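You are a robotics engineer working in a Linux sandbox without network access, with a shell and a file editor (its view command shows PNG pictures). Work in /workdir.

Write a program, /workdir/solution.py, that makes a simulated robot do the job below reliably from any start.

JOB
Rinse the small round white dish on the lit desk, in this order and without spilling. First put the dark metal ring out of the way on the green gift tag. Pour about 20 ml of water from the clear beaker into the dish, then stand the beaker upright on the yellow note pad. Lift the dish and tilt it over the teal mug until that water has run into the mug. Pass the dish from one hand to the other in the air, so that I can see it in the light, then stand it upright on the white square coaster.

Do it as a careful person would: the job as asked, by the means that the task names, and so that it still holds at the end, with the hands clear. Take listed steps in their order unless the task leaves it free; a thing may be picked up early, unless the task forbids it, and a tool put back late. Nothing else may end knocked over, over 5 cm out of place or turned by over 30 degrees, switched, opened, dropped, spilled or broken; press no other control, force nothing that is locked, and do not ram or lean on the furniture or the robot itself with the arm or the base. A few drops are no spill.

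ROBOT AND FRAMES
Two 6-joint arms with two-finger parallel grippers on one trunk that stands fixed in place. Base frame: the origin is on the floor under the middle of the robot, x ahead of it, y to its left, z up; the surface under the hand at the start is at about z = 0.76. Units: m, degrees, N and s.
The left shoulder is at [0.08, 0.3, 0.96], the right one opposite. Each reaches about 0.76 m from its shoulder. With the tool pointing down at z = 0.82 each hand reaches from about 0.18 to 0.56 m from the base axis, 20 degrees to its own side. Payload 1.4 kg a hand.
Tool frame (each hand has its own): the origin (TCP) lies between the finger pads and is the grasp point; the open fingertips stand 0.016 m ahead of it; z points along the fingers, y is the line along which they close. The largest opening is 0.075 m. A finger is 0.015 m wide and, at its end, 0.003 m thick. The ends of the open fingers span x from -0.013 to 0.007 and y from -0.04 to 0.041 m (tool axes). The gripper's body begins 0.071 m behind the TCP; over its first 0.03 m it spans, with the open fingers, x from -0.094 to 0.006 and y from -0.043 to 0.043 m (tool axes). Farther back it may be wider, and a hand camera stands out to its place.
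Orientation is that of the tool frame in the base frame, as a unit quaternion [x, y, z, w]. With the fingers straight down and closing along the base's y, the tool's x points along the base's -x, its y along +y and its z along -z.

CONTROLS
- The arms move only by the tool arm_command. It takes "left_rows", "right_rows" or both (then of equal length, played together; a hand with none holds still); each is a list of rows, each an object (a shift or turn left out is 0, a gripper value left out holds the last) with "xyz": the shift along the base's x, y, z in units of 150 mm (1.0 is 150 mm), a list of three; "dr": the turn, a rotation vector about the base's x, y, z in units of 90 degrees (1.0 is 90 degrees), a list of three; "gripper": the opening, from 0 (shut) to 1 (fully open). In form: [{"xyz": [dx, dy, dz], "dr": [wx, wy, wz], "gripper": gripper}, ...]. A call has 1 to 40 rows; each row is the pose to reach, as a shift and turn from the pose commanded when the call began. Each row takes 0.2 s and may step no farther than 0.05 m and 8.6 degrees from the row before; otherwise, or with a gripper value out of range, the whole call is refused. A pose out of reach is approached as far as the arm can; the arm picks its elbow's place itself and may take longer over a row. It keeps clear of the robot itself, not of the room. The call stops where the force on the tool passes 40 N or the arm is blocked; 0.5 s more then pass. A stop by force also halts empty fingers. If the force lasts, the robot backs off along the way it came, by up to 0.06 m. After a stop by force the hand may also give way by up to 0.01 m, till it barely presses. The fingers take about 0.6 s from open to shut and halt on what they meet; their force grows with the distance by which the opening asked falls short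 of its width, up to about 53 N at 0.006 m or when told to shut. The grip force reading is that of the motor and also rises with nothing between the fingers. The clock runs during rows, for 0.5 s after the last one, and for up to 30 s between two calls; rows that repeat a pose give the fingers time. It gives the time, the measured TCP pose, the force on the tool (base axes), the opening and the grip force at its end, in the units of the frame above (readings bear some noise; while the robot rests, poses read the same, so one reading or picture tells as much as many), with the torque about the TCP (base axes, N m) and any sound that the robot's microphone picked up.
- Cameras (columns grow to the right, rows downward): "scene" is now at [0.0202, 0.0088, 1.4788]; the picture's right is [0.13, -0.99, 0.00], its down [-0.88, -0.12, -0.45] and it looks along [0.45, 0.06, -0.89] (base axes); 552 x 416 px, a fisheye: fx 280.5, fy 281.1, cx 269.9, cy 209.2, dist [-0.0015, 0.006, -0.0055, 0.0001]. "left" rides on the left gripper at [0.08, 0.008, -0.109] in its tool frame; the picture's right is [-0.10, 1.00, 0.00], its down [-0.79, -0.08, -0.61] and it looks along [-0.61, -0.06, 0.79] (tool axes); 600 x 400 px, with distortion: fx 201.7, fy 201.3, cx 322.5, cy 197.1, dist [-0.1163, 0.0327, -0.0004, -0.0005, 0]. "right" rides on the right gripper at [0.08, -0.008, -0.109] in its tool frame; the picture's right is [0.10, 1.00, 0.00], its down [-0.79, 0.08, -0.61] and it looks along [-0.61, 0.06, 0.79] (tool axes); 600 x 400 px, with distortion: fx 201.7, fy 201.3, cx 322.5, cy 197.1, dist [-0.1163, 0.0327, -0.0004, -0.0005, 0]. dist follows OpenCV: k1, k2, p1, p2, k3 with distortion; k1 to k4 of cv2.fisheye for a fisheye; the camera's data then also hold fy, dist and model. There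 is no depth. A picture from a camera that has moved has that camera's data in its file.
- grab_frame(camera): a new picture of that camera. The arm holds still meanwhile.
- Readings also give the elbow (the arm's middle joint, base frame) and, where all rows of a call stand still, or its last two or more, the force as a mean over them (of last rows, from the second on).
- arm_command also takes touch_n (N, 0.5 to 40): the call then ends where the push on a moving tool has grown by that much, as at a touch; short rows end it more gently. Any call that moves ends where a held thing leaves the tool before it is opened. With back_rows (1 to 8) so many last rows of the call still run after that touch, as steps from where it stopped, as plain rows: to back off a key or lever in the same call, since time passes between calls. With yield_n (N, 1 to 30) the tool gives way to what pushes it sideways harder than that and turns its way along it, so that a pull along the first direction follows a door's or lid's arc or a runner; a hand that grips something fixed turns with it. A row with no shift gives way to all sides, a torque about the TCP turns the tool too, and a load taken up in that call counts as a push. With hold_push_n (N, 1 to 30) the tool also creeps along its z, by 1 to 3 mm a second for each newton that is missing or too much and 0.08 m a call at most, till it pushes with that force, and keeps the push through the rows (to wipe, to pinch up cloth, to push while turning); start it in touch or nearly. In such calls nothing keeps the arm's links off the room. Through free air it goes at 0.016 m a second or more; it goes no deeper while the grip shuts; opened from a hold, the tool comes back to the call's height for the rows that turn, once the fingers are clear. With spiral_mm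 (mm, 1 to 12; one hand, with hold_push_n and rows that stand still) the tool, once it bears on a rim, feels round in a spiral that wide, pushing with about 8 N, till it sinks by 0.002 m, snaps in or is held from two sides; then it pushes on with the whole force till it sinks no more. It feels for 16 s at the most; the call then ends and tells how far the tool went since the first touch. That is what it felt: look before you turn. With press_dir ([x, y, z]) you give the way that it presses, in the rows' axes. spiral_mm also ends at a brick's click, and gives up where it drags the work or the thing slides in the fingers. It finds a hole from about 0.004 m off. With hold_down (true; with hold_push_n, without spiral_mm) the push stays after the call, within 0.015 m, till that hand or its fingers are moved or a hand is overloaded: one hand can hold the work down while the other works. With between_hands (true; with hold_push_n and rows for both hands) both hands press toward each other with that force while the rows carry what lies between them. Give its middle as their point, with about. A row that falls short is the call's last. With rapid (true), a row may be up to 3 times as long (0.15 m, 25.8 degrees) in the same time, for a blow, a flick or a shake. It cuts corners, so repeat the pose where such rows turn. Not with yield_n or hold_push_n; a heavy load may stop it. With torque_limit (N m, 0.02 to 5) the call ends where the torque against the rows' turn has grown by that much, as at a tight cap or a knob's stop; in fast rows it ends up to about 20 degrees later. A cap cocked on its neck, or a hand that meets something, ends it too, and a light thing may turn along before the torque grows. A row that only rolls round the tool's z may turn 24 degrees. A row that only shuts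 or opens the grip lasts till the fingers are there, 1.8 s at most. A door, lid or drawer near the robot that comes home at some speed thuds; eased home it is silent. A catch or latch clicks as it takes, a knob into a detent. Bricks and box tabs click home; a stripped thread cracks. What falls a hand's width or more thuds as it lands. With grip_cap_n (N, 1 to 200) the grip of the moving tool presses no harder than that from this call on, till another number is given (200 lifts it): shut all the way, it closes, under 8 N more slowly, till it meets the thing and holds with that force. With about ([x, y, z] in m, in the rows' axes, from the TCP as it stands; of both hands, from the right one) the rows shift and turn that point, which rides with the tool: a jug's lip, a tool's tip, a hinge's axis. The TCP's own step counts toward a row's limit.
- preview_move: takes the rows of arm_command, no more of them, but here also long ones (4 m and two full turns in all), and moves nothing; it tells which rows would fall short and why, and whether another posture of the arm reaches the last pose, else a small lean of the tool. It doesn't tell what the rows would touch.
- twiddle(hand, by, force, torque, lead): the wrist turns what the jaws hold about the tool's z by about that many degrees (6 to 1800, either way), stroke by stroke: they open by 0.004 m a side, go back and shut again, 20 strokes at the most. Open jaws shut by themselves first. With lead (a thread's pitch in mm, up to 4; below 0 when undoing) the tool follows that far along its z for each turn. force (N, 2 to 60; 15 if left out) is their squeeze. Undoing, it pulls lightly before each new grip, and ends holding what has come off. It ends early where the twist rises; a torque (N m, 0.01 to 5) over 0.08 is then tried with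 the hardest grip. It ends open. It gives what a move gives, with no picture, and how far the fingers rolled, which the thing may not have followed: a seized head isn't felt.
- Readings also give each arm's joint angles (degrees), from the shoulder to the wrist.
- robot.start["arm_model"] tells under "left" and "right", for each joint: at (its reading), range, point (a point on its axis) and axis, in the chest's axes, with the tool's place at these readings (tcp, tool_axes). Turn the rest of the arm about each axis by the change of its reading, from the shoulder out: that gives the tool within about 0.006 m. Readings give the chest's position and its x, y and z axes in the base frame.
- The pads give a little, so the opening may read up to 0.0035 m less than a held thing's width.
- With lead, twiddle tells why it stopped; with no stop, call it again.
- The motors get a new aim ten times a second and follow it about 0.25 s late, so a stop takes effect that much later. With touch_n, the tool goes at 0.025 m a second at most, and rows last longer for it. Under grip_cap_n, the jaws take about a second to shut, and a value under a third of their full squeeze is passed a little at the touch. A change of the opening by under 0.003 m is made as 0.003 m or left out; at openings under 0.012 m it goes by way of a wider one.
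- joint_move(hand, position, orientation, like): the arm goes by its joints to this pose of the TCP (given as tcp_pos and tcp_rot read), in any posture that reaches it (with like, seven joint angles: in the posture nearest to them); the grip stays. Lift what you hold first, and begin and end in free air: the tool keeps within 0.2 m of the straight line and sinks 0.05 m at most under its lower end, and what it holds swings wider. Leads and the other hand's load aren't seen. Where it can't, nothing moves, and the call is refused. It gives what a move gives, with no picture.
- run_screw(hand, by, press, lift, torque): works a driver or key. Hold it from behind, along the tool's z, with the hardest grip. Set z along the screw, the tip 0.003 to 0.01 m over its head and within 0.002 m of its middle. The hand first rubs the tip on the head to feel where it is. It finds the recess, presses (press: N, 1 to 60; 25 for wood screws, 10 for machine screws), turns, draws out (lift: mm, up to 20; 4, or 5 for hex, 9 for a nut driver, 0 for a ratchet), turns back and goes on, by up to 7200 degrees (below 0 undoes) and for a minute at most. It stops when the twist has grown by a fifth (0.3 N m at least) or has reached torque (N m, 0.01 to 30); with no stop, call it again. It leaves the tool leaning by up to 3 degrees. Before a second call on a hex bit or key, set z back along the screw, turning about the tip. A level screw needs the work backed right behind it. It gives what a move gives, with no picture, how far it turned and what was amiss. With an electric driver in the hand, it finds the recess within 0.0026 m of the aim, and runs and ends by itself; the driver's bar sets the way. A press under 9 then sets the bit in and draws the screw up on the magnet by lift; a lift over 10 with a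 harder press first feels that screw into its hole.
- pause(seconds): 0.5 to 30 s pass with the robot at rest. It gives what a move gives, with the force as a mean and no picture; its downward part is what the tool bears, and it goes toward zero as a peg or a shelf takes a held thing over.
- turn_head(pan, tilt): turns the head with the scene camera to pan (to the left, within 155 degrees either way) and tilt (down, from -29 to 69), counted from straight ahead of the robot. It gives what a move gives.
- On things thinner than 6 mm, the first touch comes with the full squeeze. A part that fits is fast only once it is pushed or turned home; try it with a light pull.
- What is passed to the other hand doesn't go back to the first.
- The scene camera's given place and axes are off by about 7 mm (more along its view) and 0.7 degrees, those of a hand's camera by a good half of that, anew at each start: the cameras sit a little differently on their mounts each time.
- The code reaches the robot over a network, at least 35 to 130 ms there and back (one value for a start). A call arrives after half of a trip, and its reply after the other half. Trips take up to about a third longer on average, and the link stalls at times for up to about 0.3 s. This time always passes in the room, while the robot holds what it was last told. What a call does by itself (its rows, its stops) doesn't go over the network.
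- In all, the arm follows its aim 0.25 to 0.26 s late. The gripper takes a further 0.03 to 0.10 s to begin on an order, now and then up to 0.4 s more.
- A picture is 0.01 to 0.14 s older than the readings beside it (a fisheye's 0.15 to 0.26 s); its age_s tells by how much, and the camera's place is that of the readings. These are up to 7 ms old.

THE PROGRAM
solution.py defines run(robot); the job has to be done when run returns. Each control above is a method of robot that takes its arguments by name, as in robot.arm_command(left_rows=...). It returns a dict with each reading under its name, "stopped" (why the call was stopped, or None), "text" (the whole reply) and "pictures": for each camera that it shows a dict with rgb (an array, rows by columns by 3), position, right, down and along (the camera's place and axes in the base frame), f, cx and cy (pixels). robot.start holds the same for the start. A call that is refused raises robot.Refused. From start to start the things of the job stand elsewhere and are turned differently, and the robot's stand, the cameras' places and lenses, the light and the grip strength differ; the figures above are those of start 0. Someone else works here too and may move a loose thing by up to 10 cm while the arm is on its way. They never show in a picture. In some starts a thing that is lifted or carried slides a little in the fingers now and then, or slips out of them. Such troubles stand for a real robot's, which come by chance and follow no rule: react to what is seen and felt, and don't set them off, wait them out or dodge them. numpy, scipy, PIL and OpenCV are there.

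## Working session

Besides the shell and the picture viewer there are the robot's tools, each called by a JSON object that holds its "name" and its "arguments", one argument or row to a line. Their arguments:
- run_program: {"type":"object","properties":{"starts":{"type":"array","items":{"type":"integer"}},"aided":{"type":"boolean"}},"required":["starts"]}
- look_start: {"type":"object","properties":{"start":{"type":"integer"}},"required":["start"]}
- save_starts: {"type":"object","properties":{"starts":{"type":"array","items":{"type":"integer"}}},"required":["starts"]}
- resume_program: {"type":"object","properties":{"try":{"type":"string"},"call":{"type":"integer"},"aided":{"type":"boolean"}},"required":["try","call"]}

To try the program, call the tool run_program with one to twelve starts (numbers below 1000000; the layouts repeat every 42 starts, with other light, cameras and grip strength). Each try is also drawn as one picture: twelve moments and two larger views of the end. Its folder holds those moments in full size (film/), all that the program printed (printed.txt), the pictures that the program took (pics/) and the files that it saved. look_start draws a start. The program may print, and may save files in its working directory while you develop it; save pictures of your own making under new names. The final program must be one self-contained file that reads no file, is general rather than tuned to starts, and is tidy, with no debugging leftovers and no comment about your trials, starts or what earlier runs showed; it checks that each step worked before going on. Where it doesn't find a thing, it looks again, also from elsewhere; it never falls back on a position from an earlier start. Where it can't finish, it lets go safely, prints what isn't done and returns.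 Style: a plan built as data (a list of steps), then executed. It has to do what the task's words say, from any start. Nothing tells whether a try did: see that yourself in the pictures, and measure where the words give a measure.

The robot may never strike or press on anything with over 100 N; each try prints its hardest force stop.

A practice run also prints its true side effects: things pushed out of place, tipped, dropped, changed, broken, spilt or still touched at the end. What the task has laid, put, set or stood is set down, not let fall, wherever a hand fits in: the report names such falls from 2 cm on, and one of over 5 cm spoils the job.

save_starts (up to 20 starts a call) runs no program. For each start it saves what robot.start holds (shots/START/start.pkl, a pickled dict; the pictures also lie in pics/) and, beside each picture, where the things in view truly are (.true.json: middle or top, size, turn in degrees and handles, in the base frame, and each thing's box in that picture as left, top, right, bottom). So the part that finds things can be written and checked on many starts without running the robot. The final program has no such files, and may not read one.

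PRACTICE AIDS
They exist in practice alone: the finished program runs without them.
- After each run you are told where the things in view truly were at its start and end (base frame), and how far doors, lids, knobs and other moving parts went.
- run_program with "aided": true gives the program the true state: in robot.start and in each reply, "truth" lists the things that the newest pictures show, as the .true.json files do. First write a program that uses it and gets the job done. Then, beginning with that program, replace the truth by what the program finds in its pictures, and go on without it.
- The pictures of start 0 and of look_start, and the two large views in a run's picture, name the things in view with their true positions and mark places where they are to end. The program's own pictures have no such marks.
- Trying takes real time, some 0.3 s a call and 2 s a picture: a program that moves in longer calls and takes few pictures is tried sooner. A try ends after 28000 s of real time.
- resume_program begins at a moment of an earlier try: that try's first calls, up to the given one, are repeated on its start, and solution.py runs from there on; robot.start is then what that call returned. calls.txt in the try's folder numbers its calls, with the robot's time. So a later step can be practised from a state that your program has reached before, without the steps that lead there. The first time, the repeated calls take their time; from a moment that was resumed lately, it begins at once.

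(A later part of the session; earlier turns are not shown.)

```bash
cd /workdir; cat src/p9*; cat src/pa*
```

```text
# ----------------------------------------------------------------------------
# The steps
# ----------------------------------------------------------------------------

PLANNERS = {"ring": plan_ring, "beaker": plan_beaker, "dish": plan_dish}
SUPPORTS = {"ring": "tag", "beaker": "pad", "dish": "coaster"}
FIRST_LOOKS = ((0, 72, 0), (20, 50, 55), (-15, 60, -55))  # swing, pitch and roll of the hand
GAUGE_LOOKS = ((0, 0.04, 0.05), (10, 0.02, 0.02), (0, 0.02, 0.075), (-8, 0.03, 0.06))  # tilt, set-back and rise of the beaker
WAITING_PLACES = {"left": vec(0.05, 0.52, 0.87), "right": vec(0.04, -0.09, 0.92)}  # for a load, from the desk's corner
HIGHEST_GRIP, MOST_DIPS = 0.082, 5


def park(hand):
    if np.linalg.norm(difference(hand.pose, parked(hand.name))[0]) > 0.03:
        hand.go(parked(hand.name))


def let_go(hand):
    """Opens the fingers and draws them back the way they came in, veering from whatever stands close behind."""
    name, hand.load, hand.near = hand.near, None, None
    hand.grip(max(OPENING[name], hand.gap))
    if name == "dish" and not hand.job.holder(name):
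        hand.settle(shifted(hand.pose, 0.005 * UP), 0.002)
    far, close, _ = approach_of(name, hand.pose)
    gap, veers = max(OPENING_ON_WAY, hand.gap), grid(span(0.016, 0.016), span(0.016, 0.016), (0, 0.02))
    costs = strain(hand, hand.job.room_now(), shifted(far, veers), gap) + 60 * np.linalg.norm(veers, axis=1)
    note("way out", veers[costs.argmin()], costs.min(), costs[8])  # DEV
    hand.follow([close, shifted(far, veers[costs.argmin()])] if np.isfinite(costs).any() else [close], CAREFUL, gap=gap)


def lower(hand, goal):
    """Stands the load down and lets the arm relax, so that it doesn't jump as the fingers open."""
    hand.line(shifted(goal, -0.002 * UP), SLOW, learn=0)
    hand.line(shifted(goal, -0.002 * UP), SLOW, learn=0, bearing=False)


def upright(hand, place, heading):
    """The pose of the tool, heading this way, with its load upright at a place."""
    grip = inverse(hand.load[1])
    return pose(place, about(UP, heading - heading_of(grip[:3, 2]))) @ grip


def lift_upright(hand):
    place = hand.held[:3, 3]
    rise = max(DESK_Z + 0.05 - place[2], 0.01) * UP
    tilted = angle_between(hand.held[:3, 2], UP) > 25
    hand.line(upright(hand, place + rise, heading_of(hand.pose[:3, 2])) if tilted else shifted(hand.pose, rise))


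def stand_back(hand):
    """Takes a hand out of the head's view of the desk, with what it holds upright."""
    if hand.load and not hand.grips(hand.load[0]):
        hand.load = None
    if not hand.load:
        if hand.near:
            let_go(hand)
        return park(hand)
    lift_upright(hand)
    room = hand.job.room_now()
    place = room.corner + WAITING_PLACES[hand.name]
    poses = np.array([upright(hand, place, facing(hand, place) + swing) for swing in span(45, 15)])
    costs = strain(hand, room, poses, hand.gap, hand.load) + np.abs(span(45, 15)) / 45
    if np.isfinite(costs).any():
        hand.go(poses[costs.argmin()], CAREFUL, level=True, wanted=0.045)


def put_aside(hand):
    """Stands the load on a free place of the desk, and takes the hand away."""
    lift_upright(hand)
    thing = best_free_place(hand, hand.job.room_now())
    hand.go(shifted(thing, 0.04 * UP) @ inverse(hand.load[1]), CAREFUL, level=True)
    hand.look()
    with contextlib.suppress(Setback):  # the load may meet the desk sooner than expected
        lower(hand, thing @ inverse(hand.load[1]))
    hand.job.put(hand.load[0], pose([*hand.held[:2, 3], DESK_Z]), 0.003)
    let_go(hand)
    park(hand)


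def find_everything(job):
    """Looks from the head, turning it where need be, and then from the free hands."""
    def missing():
        return [name for name in THINGS if name not in job.room.things and not job.holder(name)]

    if job.room.corner is None:
        for hand in job.hands:
            hand.follow(leg_poses(hand.name, hand.pose, parked(hand.name), False), BRISK)
    for aim in np.roll(HEAD_AIMS, -(job.attempt // 2), axis=0).tolist():
        view = job.aim_head(aim)
        if view is not None:
            job.survey(view)
            if not missing():
                return
    for hand in job.hands if job.room.corner is not None else ():
        if missing() and not hand.load:
            hand.go(viewpoint(hand, job.room_now(), job.room.corner + vec(0.12, 0.22, DESK_Z + 0.1), 0, 72, 0), gap=WIDEST)
            hand.look()
            job.survey(hand.view)
            park(hand)
    if missing():
        raise Setback("not found: " + ", ".join(missing()))


def calibrate(job, name):
    hand = job.hands[HANDS.index(name)]
    snapshots = []
    for swing, pitch, roll in FIRST_LOOKS:
        hand.go(viewpoint(hand, job.room_now(), job.place("dish"), swing * MIRROR[name], pitch, roll), gap=WIDEST)
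        snapshots.append(hand.snapshot())
    park(hand)
    if "dish" in job.survey():
        raise Setback("the dish has been moved")
    if hand.calibrate([view for view, _ in snapshots]) < SEEN_WELL:
        raise Setback(f"the {name} camera doesn't show the fingers")
    for snapshot in snapshots:
        hand.look(snapshot)
        hand.spot("dish", 0.036)


def sight(hand, name, may_hide=False):
    """Looks for a thing with a hand, twice if need be, and makes sure that it is still about where the plan has it.

    Where the load may hide it, it is enough that neither the hand nor the head sees it gone.
    """
    job = hand.job
    before = job.place(name)

    def seen(reach, may_have_moved):
        hand.look()
        if name == "ring" and job.room.ring_in_dish():
            hand.spot("dish", reach, may_have_moved)
        return hand.spot(name, reach, may_have_moved)

    there = seen(0.021, False)
    if not there:
        job.call("pause", seconds=0.8)
        there = seen(0.042, not may_hide or job.attempt < 2)
    if not there and may_hide:
        gone = job.attempt < 2 and plainly_gone(hand.view_of(name, before), name, job.room.things[name])
        note("hidden", name, "gone" * int(gone))  # DEV
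        there = job.attempt > 2 or not gone and name not in job.survey()
    if not there or np.linalg.norm(job.place(name) - before) > 0.015:
        raise Setback(f"the {name} is not where it was")


def holding(job, name):
    """The hand that holds the thing, after picking it up if need be."""
    if job.holder(name):
        return job.holder(name)
    job.survey()
    hand, grip = PLANNERS[name](job)
    park(job.other(hand))

    def way_in():
        return approach_of(name, pose(job.place(name)) @ grip)

    hand.go(way_in()[0], gap=max(OPENING[name], OPENING_ON_WAY))
    sight(hand, name)
    hand.near = name
    hand.line(way_in()[1])
    sight(hand, name)
    hand.settle(way_in()[1], 0.002, 1)
    if name == "dish":
        hand.line(astride(way_in()), SLOW, learn=0)
        sight(hand, name, may_hide=True)
        hand.settle(astride(way_in()), 0.0025, learn=0.3)
    hand.line(way_in()[2], SLOW, learn=0, gap=OPENING[name])
    hand.settle(way_in()[2], 0.0035, 1, learn=0)
    hand.close_on(name, pose(job.place(name)), grip)
    del job.room.things[name]
    job.placed.discard(name)
    hand.line(shifted(hand.pose, 0.04 * UP), SLOW)
    hand.look()
    return hand


def set_down(job, name):
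    """Stands a thing on its support. One that has fallen there is set down anew if it can be reached."""
    support = SUPPORTS[name]
    if job.room_now().stands_on(name, support) and (name in job.placed or job.attempt > 3):
        job.placed.add(name)
        return
    hand = holding(job, name)
    job.survey()

    def above(rise):
        return shifted(thing, job.place(support) + rise * UP) @ inverse(hand.load[1])

    for _ in range(2):  # a closer look may put the chosen pose at the end of the arm's reach
        thing, = best_of([best_set_down(hand, job.room_now(), name, hand.load[1], support)], f"stand the {name} on the {support}")
        note("set down", name, thing[:3, 3], angle_between(thing[:3, 2], UP), hand.joints(above(0)))  # DEV
        hand.go(above(0.04), CAREFUL, level=True)
        sight(hand, support, may_hide=job.attempt > 0)
        if hand.joints(above(0))[1][0] > 8:
            break
    hand.line(above(0.008), SLOW)
    sight(hand, support, may_hide=True)
    hand.settle(above(0.008))
    lower(hand, above(0))
    job.put(name, pose(hand.held[:3, 3] * vec(1, 1, 0) + (job.place(support)[2] + FLAT[support][2]) * UP), 0.003)
    job.placed.add(name)
    let_go(hand)
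    hand.look()
    seen = hand.spot(name)
    park(hand)
    job.survey()
    if not job.room_now().stands_on(name, support) or not (seen or job.shows(name)):
        raise Setback(f"the {name} doesn't stand on the {support}")


def check_beaker_grip(hand):
    """Stands the beaker down for a new grip if it has slid far, or doesn't show as it should."""
    if inverse(hand.load[1])[2, 3] > HIGHEST_GRIP or hand.load_fit < GLIMPSED and hand.job.attempt < 3:
        put_aside(hand)
        raise Setback("the beaker has slid in the fingers")


def pour(job, wanted):
    """Pours nearly all in one brisk dip, measures what is in the dish, and tops it up if need be."""
    hand = holding(job, "beaker")
    hand.look()
    check_beaker_grip(hand)
    waterlines = [waterline(hand.view, hand.held)]
    job.survey()
    heading, side = best_of([best_pour(hand, job.room_now(), inverse(hand.load[1]))], "pour")
    note("pour plan", hand.name, heading - facing(hand, job.place("dish")), heading_of(inverse(hand.load[1])[:3, 2]) - side)  # DEV

    def tilted(tilts):
        return over_dish(job.place("dish"), heading, side, np.asarray(tilts, float)) @ inverse(hand.load[1])

    def measure():
        """The ml poured so far, by the pool in the dish and by the level in the beaker."""
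        for tilt, back, rise in GAUGE_LOOKS:
            hand.go(shifted(tilted(tilt), rise * UP - back * heading_vec(heading)), CAREFUL, level=True)
            sight(hand, "dish", may_hide=True)
            keep("gauge", hand.view, [], hand)  # DEV
            dish, score, _ = hand.find("dish", job.room.things["dish"], 0.003)
            in_dish = pool(hand.view, dish) if score >= SEEN_WELL else 0.0
            waterlines.append(waterline(hand.view, hand.held))
            level, margin = level_of(waterlines)
            note("LEVEL %.1f margin %.2f ml %.1f pool %.1f" % (level * 1000, margin, millilitres(level), in_dish))  # DEV
            if in_dish and job.beaker_fill:
                more = job.beaker_fill - millilitres(level) - in_dish
                return in_dish + np.clip(more / 2, -1, 1) * (abs(more) < 5)
            if len(waterlines) > 2 and margin > 0.25 - 0.04 * job.attempt:
                job.beaker_fill = job.beaker_fill or millilitres(level)
                return job.beaker_fill - millilitres(level)
        raise Setback("the water's level doesn't show")

    poured, trim = measure(), 0.0
    while poured < 0.86 * wanted:
        if job.dips == MOST_DIPS:
            raise Setback("too little water came out")
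        portion = min(wanted - poured, 0.95 * wanted)
        brim = brim_tilt(job.beaker_fill - poured)
        hand.follow(tilted(np.linspace(0, brim - 6, 10)), CAREFUL)
        sight(hand, "dish", may_hide=True)
        check_beaker_grip(hand)
        hand.settle(tilted(brim - 6), 0.002)
        job.dips += 1
        dip = dip_tilts(job.beaker_fill - poured, portion) + trim
        note("PULSE brim %.1f tilt now %.1f" % (brim, angle_between(hand.held[:3, 2], UP)), (dip - brim).round(1))  # DEV
        hand.drive(tilted([brim, *dip, dip[-1] - 8, brim - 9, brim - 13]), learn=0)
        hand.follow(tilted(np.linspace(brim - 13, 10, 8)), CAREFUL)
        waterlines.clear()
        before, poured = poured, measure()
        trim += np.clip((portion - (poured - before)) / 6, -1.5, 1.5)
        note("POURED %.1f trim %.1f" % (poured, trim))  # DEV


def empty_dish(job):
    hand = holding(job, "dish")
    job.survey()
    way = best_of([best_emptying(hand, job.room_now(), inverse(hand.load[1]), heading_of(hand.pose[:3, 2]))], "tilt the dish over the mug")
    note("emptying", way, heading_of(-inverse(hand.load[1])[:3, 3]))  # DEV

    def tilted(tilts):
        return over_mug(hand, job.room_now(), *way, np.asarray(tilts, float)) @ inverse(hand.load[1])

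    hand.go(shifted(tilted(0), 0.02 * UP), CAREFUL, level=True)
    sight(hand, "mug")
    hand.line(tilted(0), SLOW)
    sight(hand, "mug", may_hide=True)
    hand.settle(tilted(0), 0.003)
    hand.follow(tilted(np.linspace(0, EMPTYING_TILT, 19)), CAREFUL)
    job.call("pause", seconds=2.5)
    hand.follow(tilted(np.linspace(EMPTYING_TILT, 0, 15)), BRISK)
    hand.look()
    if pool(hand.view, hand.held) > 5 and not job.attempt:
        raise Setback("there is still water in the dish")
    job.emptied = True


def pass_dish(job):
    if job.passed_to:
        return
    giver = holding(job, "dish")
    taker = job.other(giver)
    job.survey()
    room = job.room_now().supposing()
    held_out, grip = best_of([best_passing(giver, room, inverse(giver.load[1]), last_grips(taker, room))], "pass the dish")
    way = held_out @ giver.load[1]
    giver.go(held_out, CAREFUL, level=True)
    giver.look()
    giver.settle(way @ inverse(giver.load[1]), 0.003)
    dish, weights = giver.held, [0.25]  # of the giver's own reading, and then of each sighting

    def way_in():
        return dish @ approach_of("dish", grip)

    taker.go(way_in()[0], gap=OPENING_ON_WAY)
    taker.near = "dish"
    for stop in (0, 1):
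        taker.settle(way_in()[stop], 0.004, 1)
        taker.look()
        reach = 0.009 / np.sqrt(sum(weights))  # a fit farther off has taken in something white behind the dish
        found, score, _ = taker.find("dish", dish, reach, 0.6 * reach)
        if score >= GLIMPSED and np.linalg.norm(difference(dish, found)[0]) < 1.3 * reach:
            weights.append(min(score / 0.7, 1) ** 2)
            dish = between(dish, found, weights[-1] / sum(weights))
    if not giver.grips("dish"):
        raise Setback(f"the dish has left the {giver.name} hand")
    if len(weights) == 1 and job.attempt < 3:
        raise Setback(f"the {taker.name} camera doesn't show the dish")
    taker.settle(way_in()[1], 0.002, 1)
    taker.line(way_in()[2], SLOW, learn=0)
    taker.settle(way_in()[2], 0.003, 1, learn=0)
    taker.close_on("dish", dish, grip)
    giver.load, job.passed_to = None, taker
    let_go(giver)
    taker.look()
    park(giver)


def check_places(job):
    """Takes a last look with the hands clear, and puts right what doesn't stand where it should."""
    for hand in job.hands:
        stand_back(hand)
    job.survey()
    for name in SUPPORTS:
        set_down(job, name)


def give_up(job):
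    """Stands whatever is held on a free place of the desk, and takes the hands away."""
    for hand in sorted(job.hands, key=lambda hand: bool(hand.load)):
        stand_back(hand)
        if hand.load:
            put_aside(hand)


# ----------------------------------------------------------------------------
# The plan
# ----------------------------------------------------------------------------

PLAN = [
    ("find the things on the desk", find_everything, ()),
    ("set the left hand right by its camera", calibrate, ("left",)),
    ("set the right hand right by its camera", calibrate, ("right",)),
    ("put the ring on the gift tag", set_down, ("ring",)),
    ("pour 20 ml into the dish", pour, (20,)),
    ("stand the beaker on the note pad", set_down, ("beaker",)),
    ("empty the dish into the mug", empty_dish, ()),
    ("pass the dish to the other hand", pass_dish, ()),
    ("stand the dish on the coaster", set_down, ("dish",)),
    ("check that everything stands in its place", check_places, ()),
]
ATTEMPTS, NEW_GRIP_AT = 7, 4


def carry_out(job, what, action, arguments):
    """Does a step. After a setback it draws the hands back, looks afresh and tries again."""
    for job.attempt in range(ATTEMPTS):
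        job.room.whim = (job.attempt > 1) * np.random.default_rng(job.attempt).normal(0, np.tile((1.5, 1.5, 1.5, 15), 3))
        job.room.leeway = 0.005 * min(job.attempt // 2, 2)
        try:
            if job.attempt and action is not give_up:
                for hand in sorted(job.hands, key=lambda hand: bool(hand.load)):
                    stand_back(hand)
                    if hand.load and job.attempt == NEW_GRIP_AT:
                        put_aside(hand)
                find_everything(job)
            action(job, *arguments)
            return True
        except (Setback, job.robot.Refused, LookupError, ValueError) as setback:  # a blank picture can fail a fit
            print(f"Setback in '{what}': {setback}.")
            note("SETBACK", what, setback)  # DEV
    return False


def run(robot):
    job = Job(robot)
    for index, step in enumerate(PLAN):
        if not carry_out(job, *step):
            if job.room.corner is not None:
                carry_out(job, "let go safely", give_up, ())
            print("Not done: " + "; ".join(what for what, _, _ in PLAN[index:]) + ".")
            return
    print("The job is done.")
```

```bash
cd /workdir; cat src/p8*; cat src/p3*
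```

```text
# ----------------------------------------------------------------------------
# Choosing grips. A grip is the tool's pose in the frame of the thing, for a hand heading along x.
# ----------------------------------------------------------------------------

OPENING = {"ring": 0.045, "beaker": WIDEST, "dish": 0.02}
OPENING_ON_WAY = 0.036
LEANS = {  # by how much and toward which side (0: toward the hand) a thing may lean as it is set down
    "ring": [(0, 0), (7, 180), *itertools.product((7, 14, 21), (-50, 0, 50))],
    "beaker": [(0, 0)],
    "dish": [(0, 0), *itertools.product((8, 16, 24), range(0, 360, 60))],
}
BEAKER_GRIPS = (  # pitch, height and cost
    (28, 0.055, 0.0), (28, 0.065, 0.3), (33, 0.055, 0.2), (33, 0.065, 0.5), (38, 0.065, 1.0), (24, 0.065, 2.0), (20, 0.075, 4.0),
)
FINGERTIP = vec(0.006, 0, 0.016)
DISH_SLOPE = 48.4
EMPTYING_TILT = 88


def strain(hand, room, poses, gap, load=None, margin=4, **near):
    """How tight each row of poses is for the arm's reach and for the room round it (inf: it won't do)."""
    poses = np.reshape(poses, (len(poses), -1, 4, 4))
    cost = np.full(len(poses), np.inf)
    rough = np.flatnonzero(joints_for(hand.name, poses)[1].reshape(len(poses), -1).min(1) > -10)
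    for rows in np.array_split(rough, len(rough) * poses.shape[1] // 1500 + 1):
        if len(rows):
            slack = hand.joints(poses[rows])[1].reshape(len(rows), -1).min(1)
            free = room.clearance(hand.name, joints_for(hand.name, poses[rows])[0], gap, load, **near).reshape(len(rows), -1).min(1)
            tightness = 6 * np.exp(-np.abs(slack) / margin) + 10 * np.exp(-np.abs(free) / 0.007)
            cost[rows] = np.where((slack > 0.5) & (free > 0.001), tightness, np.inf)
    return cost + 1.5 * np.sin(poses[:, -1, :3].reshape(len(poses), -1) @ room.whim) ** 2


def least(costs, what):
    if not np.isfinite(costs).any():
        raise Setback(f"there is no room to {what}")
    return int(np.argmin(costs))


def facing(hand, place):
    return heading_of(place - shoulder(hand.name))


def ring_grip(pitch, in_dish):
    R = tool_axes(0, pitch)
    return pose(vec(-0.002 if in_dish else 0.004, 0, 0.008) - R @ FINGERTIP, R)


def beaker_grip(pitch, height):
    return pose(vec(0.002, 0, height), tool_axes(0, pitch))


def dish_grip(slant, flip):
    """A pinch on the wall. `flip` is the side of the camera, and `slant` lowers the hand toward that side."""
    _, top, height = ROUND["dish"]
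    R = tool_axes(0, DISH_SLOPE, 90 * flip) @ about(EY, -slant)
    on_wall = vec(0.0012 - top, 0, height) + 0.007 * tool_axes(0, DISH_SLOPE)[:, 2]
    return pose(on_wall - R @ vec(0.00014 * slant - 0.008, 0, 0.006), R)


def viewpoint(hand, room, target, swing, pitch, roll):
    """A free pose from which the hand's camera has the target in sight."""
    tries = grid(swing + span(20, 10), pitch + span(10, 10), (0.05, 0.09, 0.13), (0.11, 0.14, 0.17, 0.2))
    headings = facing(hand, target) + tries[:, 0]
    poses = pose(target - tries[:, 2:3] * heading_vec(headings) + tries[:, 3:] * UP, tool_axes(headings, tries[:, 1], roll))
    costs = 3 * strain(hand, room, poses, WIDEST) + np.abs(tries - (swing, pitch, 0.05, 0.11)) @ (0.02, 0.02, 4, 6)
    return poses[least(costs, "look")]


def approach_of(name, grasp):
    """The poses on the way in: where the first and the last look are taken, and the grasp."""
    if name == "ring":
        backs = (0.075 * UP - 0.02 * grasp[..., :3, 2], 0.025 * UP)
    elif name == "beaker":
        level = unit(grasp[..., :3, 2] * vec(1, 1, 0))
        backs = (0.02 * UP - 0.085 * level, 0.005 * UP - 0.055 * level)
    else:
        backs = (0.05 * UP - 0.04 * grasp[..., :3, 2], -0.03 * grasp[..., :3, 2])
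    return np.stack([shifted(grasp, back) for back in backs] + [grasp], -3)


def astride(way_in):
    """The pose on the way in at which the fingertips have just passed the dish's rim."""
    return between(way_in[1], way_in[2], 0.7)


def best_pick(hand, room, name, grip):
    """The cost and the heading of the best way to take a thing with this grip."""
    place = room.place(name)
    swings = span(75, 5)
    headings = facing(hand, place) + swings - heading_of(grip[:3, 2])
    poses = approach_of(name, pose(place, about(UP, headings)) @ grip)
    costs = strain(hand, room, poses, OPENING[name], target=(name, "dish") if name == "ring" else (name,), low=True) + (swings / 50) ** 2
    return costs.min(), headings[costs.argmin()]


def spots_on(room, support, name):
    """Places on a flat support for the thing, and what each costs. At the outermost it juts out a little."""
    spare = np.maximum(spare_room(name, support) - 0.003, 0.001)
    jut = 0.006 + room.leeway
    offsets = grid(*[np.r_[np.linspace(-s, s, 9 if s > 0.02 else 3), -s - jut, s + jut] for s in spare], [0])
    costs = (np.linalg.norm(offsets, axis=1) / 0.016) ** 2 + 4 * (np.abs(offsets[:, :2]) > spare + 0.001).sum(1)
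    return carry(room.things[support], offsets + FLAT[support][2] * UP), costs


def best_set_down(hand, room, name, in_tool, support):
    """The cost and the thing's pose (from the support's middle) of the best way to stand it there.

    Where the reach is short, the thing may come down on the edge of its foot.
    """
    places, off_middle = spots_on(room, support, name)
    grip, leans = inverse(in_tool), np.array(LEANS[name], float)
    spots, swings, ways = grid(np.arange(len(places)), span(48, 6), np.arange(len(leans))).T
    edges = -ROUND[name][0] * heading_vec(leans[:, 1])
    leaning = pose(edges, turn(leans[:, :1] * heading_vec(leans[:, 1] - 90))) @ pose(-edges) @ pose(R=about(UP, -heading_of(grip[:3, 2])))
    things = pose(places[spots], about(UP, facing(hand, places.mean(0)) + swings)) @ leaning[ways]
    costs, best = off_middle[spots] + (swings / 50) ** 2 + (leans[ways, 0] / 7) ** 2, (np.inf, 0)
    for rows in np.array_split(np.argsort(costs), len(costs) // 200 + 1):
        if costs[rows[0]] < best[0]:
            poses = np.stack([shifted(things[rows] @ grip, rise * UP) for rise in (0, 0.035)], 1)
            totals = costs[rows] + strain(hand, room, poses, OPENING[name], (name, in_tool), target=(support,), low=True)
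            best = min(best, (totals.min(), rows[totals.argmin()]))
    return best[0], shifted(things[best[1]], -room.place(support))


def best_free_place(hand, room):
    """A pose on the bare desk for the hand's load, near where it is now."""
    name, in_tool = hand.load
    grip = inverse(in_tool)
    tries = grid(np.arange(0.05, 0.2, 0.03), np.arange(0.05, 0.42, 0.03), span(40, 20))
    places = room.corner + np.c_[tries[:, :2], np.full(len(tries), DESK_Z)]
    poses = pose(places, about(UP, facing(hand, hand.pose[:3, 3]) + tries[:, 2] - heading_of(grip[:3, 2]))) @ grip
    costs = strain(hand, room, poses, OPENING[name], hand.load, low=True) + 5 * np.linalg.norm(places - hand.held[:3, 3], axis=1)
    for flat in FLAT.keys() & room.things.keys():
        costs += 5 * (np.linalg.norm(places - room.place(flat), axis=1) < 0.09)
    return poses[least(costs, f"put the {name} down")] @ in_tool


def best_of(options, what):
    """Of rows that begin with a cost, the rest of the cheapest."""
    return options[least([first(option) for option in options], what)][1:]


def plan_ring(job):
    room, options = job.room_now().supposing(), []
    for hand, pitch in itertools.product(job.hands, (39, 42, 46, 52)):
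        grip = ring_grip(pitch, room.ring_in_dish())
        pick, heading = best_pick(hand, room, "ring", grip)
        put, _ = best_set_down(hand, room.supposing(ring=None), "ring", inverse(grip), "tag")
        options.append((pick + 1.5 * put + ((pitch - 48) / 12) ** 2, hand, pose(R=about(UP, heading)) @ grip))
        note("plan ring", hand.name, pitch, "%.2f %.2f" % (pick, put), heading)  # DEV
    return best_of(options, "take the ring to the tag")


def plan_beaker(job):
    """The left hand is liked better, as it doesn't see the glass against the white printer."""
    room, options = job.room_now().supposing(), []
    lifted = room.supposing(beaker=None)
    for hand, (pitch, height, cost) in itertools.product(job.hands, BEAKER_GRIPS):
        grip = beaker_grip(pitch, height)
        pick, heading = best_pick(hand, room, "beaker", grip)
        if np.isfinite(pick):
            put, _ = best_set_down(hand, lifted, "beaker", inverse(grip), "pad")
            pour = 0.0 if job.emptied else best_pour(hand, lifted, grip)[0]
            cost += pick + put + pour + 0.5 * (hand is job.right)
            options.append((cost, hand, pose(R=about(UP, heading)) @ grip))
            note("plan beaker", hand.name, pitch, height, "%.2f %.2f %.2f" % (pick, put, pour), heading)  # DEV
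    return best_of(options, "take the beaker to the dish and the pad")


def plan_dish(job):
    """The hand that lifts the dish has to reach the mug, and the other one the coaster."""
    room, options = job.room_now().supposing(), []
    lifted = room.supposing(dish=None)
    for hand, slant, flip in itertools.product(job.hands, (0, 20, 40), (1, -1)):
        cost, heading = best_pick(hand, room, "dish", dish_grip(slant, flip))
        grip = pose(R=about(UP, heading)) @ dish_grip(slant, flip)
        if job.passed_to:
            cost += best_set_down(hand, lifted, "dish", inverse(grip), "coaster")[0] if job.passed_to is hand else np.inf
        elif not job.emptied:
            cost += best_emptying(hand, lifted, grip, heading_of(grip[:3, 2]))[0]
        options.append((cost + (slant / 30) ** 2, hand, grip))
        note("plan dish", hand.name, slant, flip, "%.2f" % options[-1][0], heading)  # DEV
    if not job.passed_to:
        grips = {hand: last_grips(job.other(hand), lifted) for hand in job.hands}
        best = (np.inf,)
        for cost, hand, grip in sorted(options, key=first):
            if cost + grips[hand][0][0] < best[0]:
                best = min(best, (cost + best_passing(hand, lifted, grip, grips[hand])[0], hand, grip), key=first)
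        options = [best]
    note("plan dish total %.2f" % min(o[0] for o in options))  # DEV
    return best_of(options, "take the dish")


def last_grips(hand, room):
    """The best grips with which a hand may take the dish over, each with the cost of reaching the coaster."""
    options = []
    for slant, flip in itertools.product((-10, 0, 15, 30, 45), (1, -1)):
        grip = dish_grip(slant, flip)
        options.append((best_set_down(hand, room, "dish", inverse(grip), "coaster")[0] + (slant / 35) ** 2, grip))
    return sorted(options, key=first)[:4]


def tipped(name, lips, headings, tilts, sides):
    """Poses of a vessel that is tilted toward `headings`, with the rim's point at angle `sides` placed at `lips`."""
    _, top, height = ROUND[name]
    return pose(lips, about(UP, headings) @ about(EY, tilts)) @ pose(-vec(top, 0, height), about(UP, -sides))


def over_dish(dish, heading, side, tilts):
    """Poses of the beaker with its lip over the dish, as low as its wall and its foot allow."""
    height = ROUND["beaker"][2]
    _, dish_top, dish_height = ROUND["dish"]
    slope = np.radians(np.clip(tilts, 1, 89))
    over_rim = dish_height + 0.011 + np.minimum(dish_top / np.tan(slope), height * np.cos(slope))
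    over_desk = 0.013 + height * np.cos(slope)
    lips = dish + np.multiply.outer(np.maximum(over_rim, over_desk), UP)
    return tipped("beaker", lips, heading, tilts, side)


def over_mug(hand, room, heading, twist, side, tilts):
    """Poses of the dish with its lip over the mug, as low as its wall allows. It swings by `twist` as it tips."""
    wall = ROUND["dish"][2] / np.sin(np.radians(DISH_SLOPE))
    rise = ROUND["mug"][2] + 0.012 + wall * np.sin(np.radians(np.maximum(DISH_SLOPE - tilts, 0)))
    headings = heading + twist * tilts / EMPTYING_TILT
    aim = room.place("mug") - 1.5 * room.leeway * heading_vec(facing(hand, room.place("mug")))
    return tipped("dish", aim + np.multiply.outer(rise, UP) + 0.008 * heading_vec(headings), headings, tilts, side)


def best_pour(hand, room, grip):
    """The cost, heading and side of the best way to pour from the beaker. No finger lies under the lip."""
    dish, hand_sign = room.place("dish"), MIRROR[hand.name]
    tries = grid(span(60, 10), (20, 35, 50, 60))
    headings = facing(hand, dish) + hand_sign * (tries[:, 0] - 30 - tries[:, 1])
    sides = heading_of(grip[:3, 2]) - hand_sign * tries[:, 1]
    poses = np.array([over_dish(dish, h, s, vec(0, 30, 50, 65, 80)) for h, s in zip(headings, sides)]) @ grip
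    costs = strain(hand, room, poses, 0.07, ("beaker", inverse(grip)), target=("dish",), low=True)
    costs += (tries[:, 0] / 40) ** 2 + ((tries[:, 1] - 50) / 20) ** 2
    return costs.min(), headings[costs.argmin()], sides[costs.argmin()]


def best_emptying(hand, room, grip, tool_heading):
    """The cost, heading, twist and side of the best way to tip the dish over the mug, away from the fingers."""
    swings, twists, asides = grid(span(90, 15), span(40, 20), span(90, 15)).T
    sides = heading_of(-grip[:3, 3]) + asides
    headings = tool_heading + swings + sides - heading_of(grip[:3, 2])
    poses = np.stack([over_mug(hand, room, headings, twists, sides, tilt) for tilt in (0, 30, 55, 75, EMPTYING_TILT)], 1)
    costs = strain(hand, room, poses @ grip, 0.004, ("dish", inverse(grip)), margin=12, target=("mug",))
    costs += (swings / 90) ** 2 + (twists / 45) ** 2 + (asides / 120) ** 2
    return costs.min(), headings[costs.argmin()], twists[costs.argmin()], sides[costs.argmin()]


def best_passing(giver, room, held, grips):
    """The cost, the giver's pose and the taker's grip of the best way to pass the dish."""
    taker, room, swings, options = giver.job.other(giver), room.supposing(), span(70, 10), []

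    def from_own_side(hand, grip):
        return pose(R=about(UP, swings - 90 * MIRROR[hand.name] - heading_of(-grip[:3, 3]))) @ grip

    gives = from_own_side(giver, held)
    for depth, rise, tilt in grid((0.07,), (0.11, 0.15), span(20, 20)):
        dish = pose(vec(room.corner[0] + depth, 0, DESK_Z + rise), about(EY, tilt))
        give = strain(giver, room, dish @ gives, 0.004, ("dish", inverse(held))) + (swings / 90) ** 2 + (tilt / 20) ** 2
        for later, grip in grips:
            takes = from_own_side(taker, grip)
            take = strain(taker, room, dish @ approach_of("dish", takes), OPENING_ON_WAY) + later
            costs = give[:, None] + take + ((swings[:, None] - swings) / 35) ** 2
            options += [(costs[i, k], dish @ gives[i], held @ inverse(gives[i]) @ takes[k]) for i, k in np.argwhere(np.isfinite(costs))]
    best = (np.inf, None, None)
    for cost, held_out, grip in sorted(options, key=first)[:150]:
        if cost < best[0]:
            middles, radii = arm_balls(giver.name, joints_for(giver.name, held_out)[0], hand_balls(giver.name, OPENING["dish"]))
            room.arms = {giver.name: (middles[0], radii)}
            way = held_out @ inverse(held) @ approach_of("dish", grip)
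            best = min(best, (cost + strain(taker, room, way[None], OPENING_ON_WAY)[0], held_out, grip), key=first)
    note("plan passing", giver.name, "%.2f" % best[0])  # DEV
    return best


# ----------------------------------------------------------------------------
# The things of the job. A thing's frame lies in the middle of its foot, z up.
# ----------------------------------------------------------------------------

DESK_Z = 0.76
ROUND = {  # foot radius, top radius, height
    "dish": (0.0175, 0.0415, 0.027),
    "ring": (0.0172, 0.0172, 0.018),
    "beaker": (0.0332, 0.0361, 0.110),
    "mug": (0.0385, 0.0392, 0.095),
}
FLAT = {  # width, length, thickness
    "tag": (0.055, 0.100, 0.001),
    "pad": (0.076, 0.076, 0.012),
    "coaster": (0.095, 0.095, 0.004),
}
LOOKS = {  # the shade that shows the thing, and its usual step at the thing's edge
    "dish": ("white", 0.45), "ring": ("dark", 0.5), "beaker": ("pale", 0.15), "mug": ("green", 0.35),
    "tag": ("green", 0.4), "pad": ("yellow", 0.25), "coaster": ("white", 0.45),
}
RING_SEAT = 0.004
GLASS, GLASS_FLOOR = 0.003, 0.0035  # thickness of the beaker's wall and floor
FULL_TURN = np.linspace(0, 2 * np.pi, 48, endpoint=False)


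def flat_corners(name):
    width, length, thickness = FLAT[name]
    return np.array([[x * width / 2, y * length / 2, thickness] for x, y in ((1, 1), (-1, 1), (-1, -1), (1, -1))])


def spare_room(name, support):
    """How far a thing may stand from the middle of a flat support, across it and along it."""
    return vec(*FLAT[support][:2]) / 2 - np.mean(ROUND[name][:2])


def solid_points(name):
    """Points whose hull is the thing."""
    if name in FLAT:
        return np.vstack([flat_corners(name), flat_corners(name) * vec(1, 1, 0)])
    foot, top, height = ROUND[name]
    return np.vstack([circle(foot, 0, FULL_TURN[::3]), circle(top, height, FULL_TURN[::3])])


def outlines_of(name, eye):
    """The edges of a thing that show from `eye` (in the thing's frame)."""
    look, near_by = LOOKS[name], np.linalg.norm(eye) < 0.35
    if name in FLAT:
        corners = flat_corners(name)
        edge = Outline.polyline(corners[[0, 1, 2, 3, 0]], corners.mean(0), *look, step=0.006)
        if near_by and name != "tag":
            side_shows = ((eye - edge.points) * np.cross(edge.tangents, UP)).sum(1) > 0
            edge.points[side_shows, 2] = 0
        return [edge]
    foot, top, height = ROUND[name]
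    if name == "dish":
        return [Outline.arc(top, height, FULL_TURN, UP * height, *look)]
    facing = np.arctan2(eye[1], eye[0])
    radius_at_eye = foot + (top - foot) * eye[2] / height
    half = np.arccos(np.clip(radius_at_eye / np.hypot(eye[0], eye[1]), -0.98, 0.98))
    sweep = np.linspace(-0.9, 0.9, 15)
    near, far = facing + half * sweep, facing + np.pi + (np.pi - half) * sweep
    middle, step = UP * height / 2, height / 14 if height > 0.05 else 0.005
    edges = [Outline.polyline(np.array([circle(foot, 0, a), circle(top, height, a)]), middle, *look, step=step)
             for a in (facing - half, facing + half)]
    edges.append(Outline.arc(foot, 0.004 * (name == "mug"), near if eye[2] > 0 else far, middle, *look))
    if name == "beaker" and near_by:
        edges.append(Outline.arc(foot - GLASS, GLASS_FLOOR, near if eye[2] > 0 else far, middle, "pale", 0.1))
        if eye[2] < 0.8 * height:
            edges.append(Outline.arc(top - GLASS, height, far[2:-2], 0.02 * UP, "white", 0.12))
    if name == "mug":
        edges.append(Outline.arc(top, height, far if eye[2] > height else near, middle, "pale", 0.4))
    else:
        edges.append(Outline.arc(top, height, far if eye[2] > height else near, middle, *look))
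    return edges


# ----------------------------------------------------------------------------
# The hands as their own cameras see them (tool axes; the right hand mirrors the left)
# ----------------------------------------------------------------------------

HANDS = ("left", "right")
MIRROR = {"left": 1, "right": -1}
WIDEST = 0.075
FINGER_Z = vec(0.014, 0.003, -0.009, -0.022, -0.037, -0.050, -0.058)
FINGERS = {  # side: thickness at FINGER_Z, x of the back at the root, set-off of the inner edge at both ends
    1: (vec(0.0025, 0.0044, 0.0060, 0.0106, 0.0166, 0.0212, 0.0212), 0.0072, vec(0.0001, 0.0018)),
    -1: (vec(0.0032, 0.0056, 0.0082, 0.0144, 0.0215, 0.0278, 0.0282), 0.0020, vec(0.0007, 0.0023)),
}


def finger_edges(hand, gap):
    """For each finger its side, its outer edge and its inner edge."""
    for side, (thickness, root_x, set_off) in FINGERS.items():
        side *= MIRROR[hand]
        outer = np.c_[np.interp(FINGER_Z, (-0.058, 0.016), (root_x, 0.0052)), side * (gap / 2 + thickness), FINGER_Z]
        inner = np.c_[(-0.011, -0.048), side * (gap / 2 + set_off), (0.014, -0.03)]
        yield side, outer, inner


def finger_outlines(hand, gap):
    outlines = []
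    for side, outer, inner in finger_edges(hand, gap):
        face = side * gap / 2
        outlines += [Outline.polyline(outer, vec(-0.01, face, -0.04), "dark", 0.3, step=0.003),
                     Outline.polyline(inner, vec(0, face + side * 0.01, -0.03), "dark", 0.3, step=0.003),
                     Outline([[0.0052, face + side * 0.0012, 0.016]] * 4, [EY] * 4, EY * face, "dark", 0.3)]
    return outlines


def hide_hand(view, T, hand, gap, fingers=True, margin=3):
    """Covers the gripper, whose tool frame is at T, in a view."""
    for side, outer, inner in finger_edges(hand, gap) if fingers else ():
        root = [[x, side * (gap / 2 + t), -0.066] for x in (0.004, -0.085) for t in (0, 0.027)]
        view.hide(carry(T, np.vstack([outer[:3], inner, [[0.005, side * gap / 2, 0.016]]])), margin)
        view.hide(carry(T, np.vstack([outer[2:], inner[1:], root])), margin)
    view.hide(carry(T, grid((0.003, -0.09), (-0.048, 0.048), (-0.066, -0.095))), margin)
    view.hide(carry(T, grid((0.007, -0.01), MIRROR[hand] * (gap / 2 + vec(-0.039, 0.02)), (-0.063, -0.07))), margin)
    view.hide(carry(T, grid((-0.015, -0.07), (-0.03, 0.03), (-0.095, -0.15))), margin)
```

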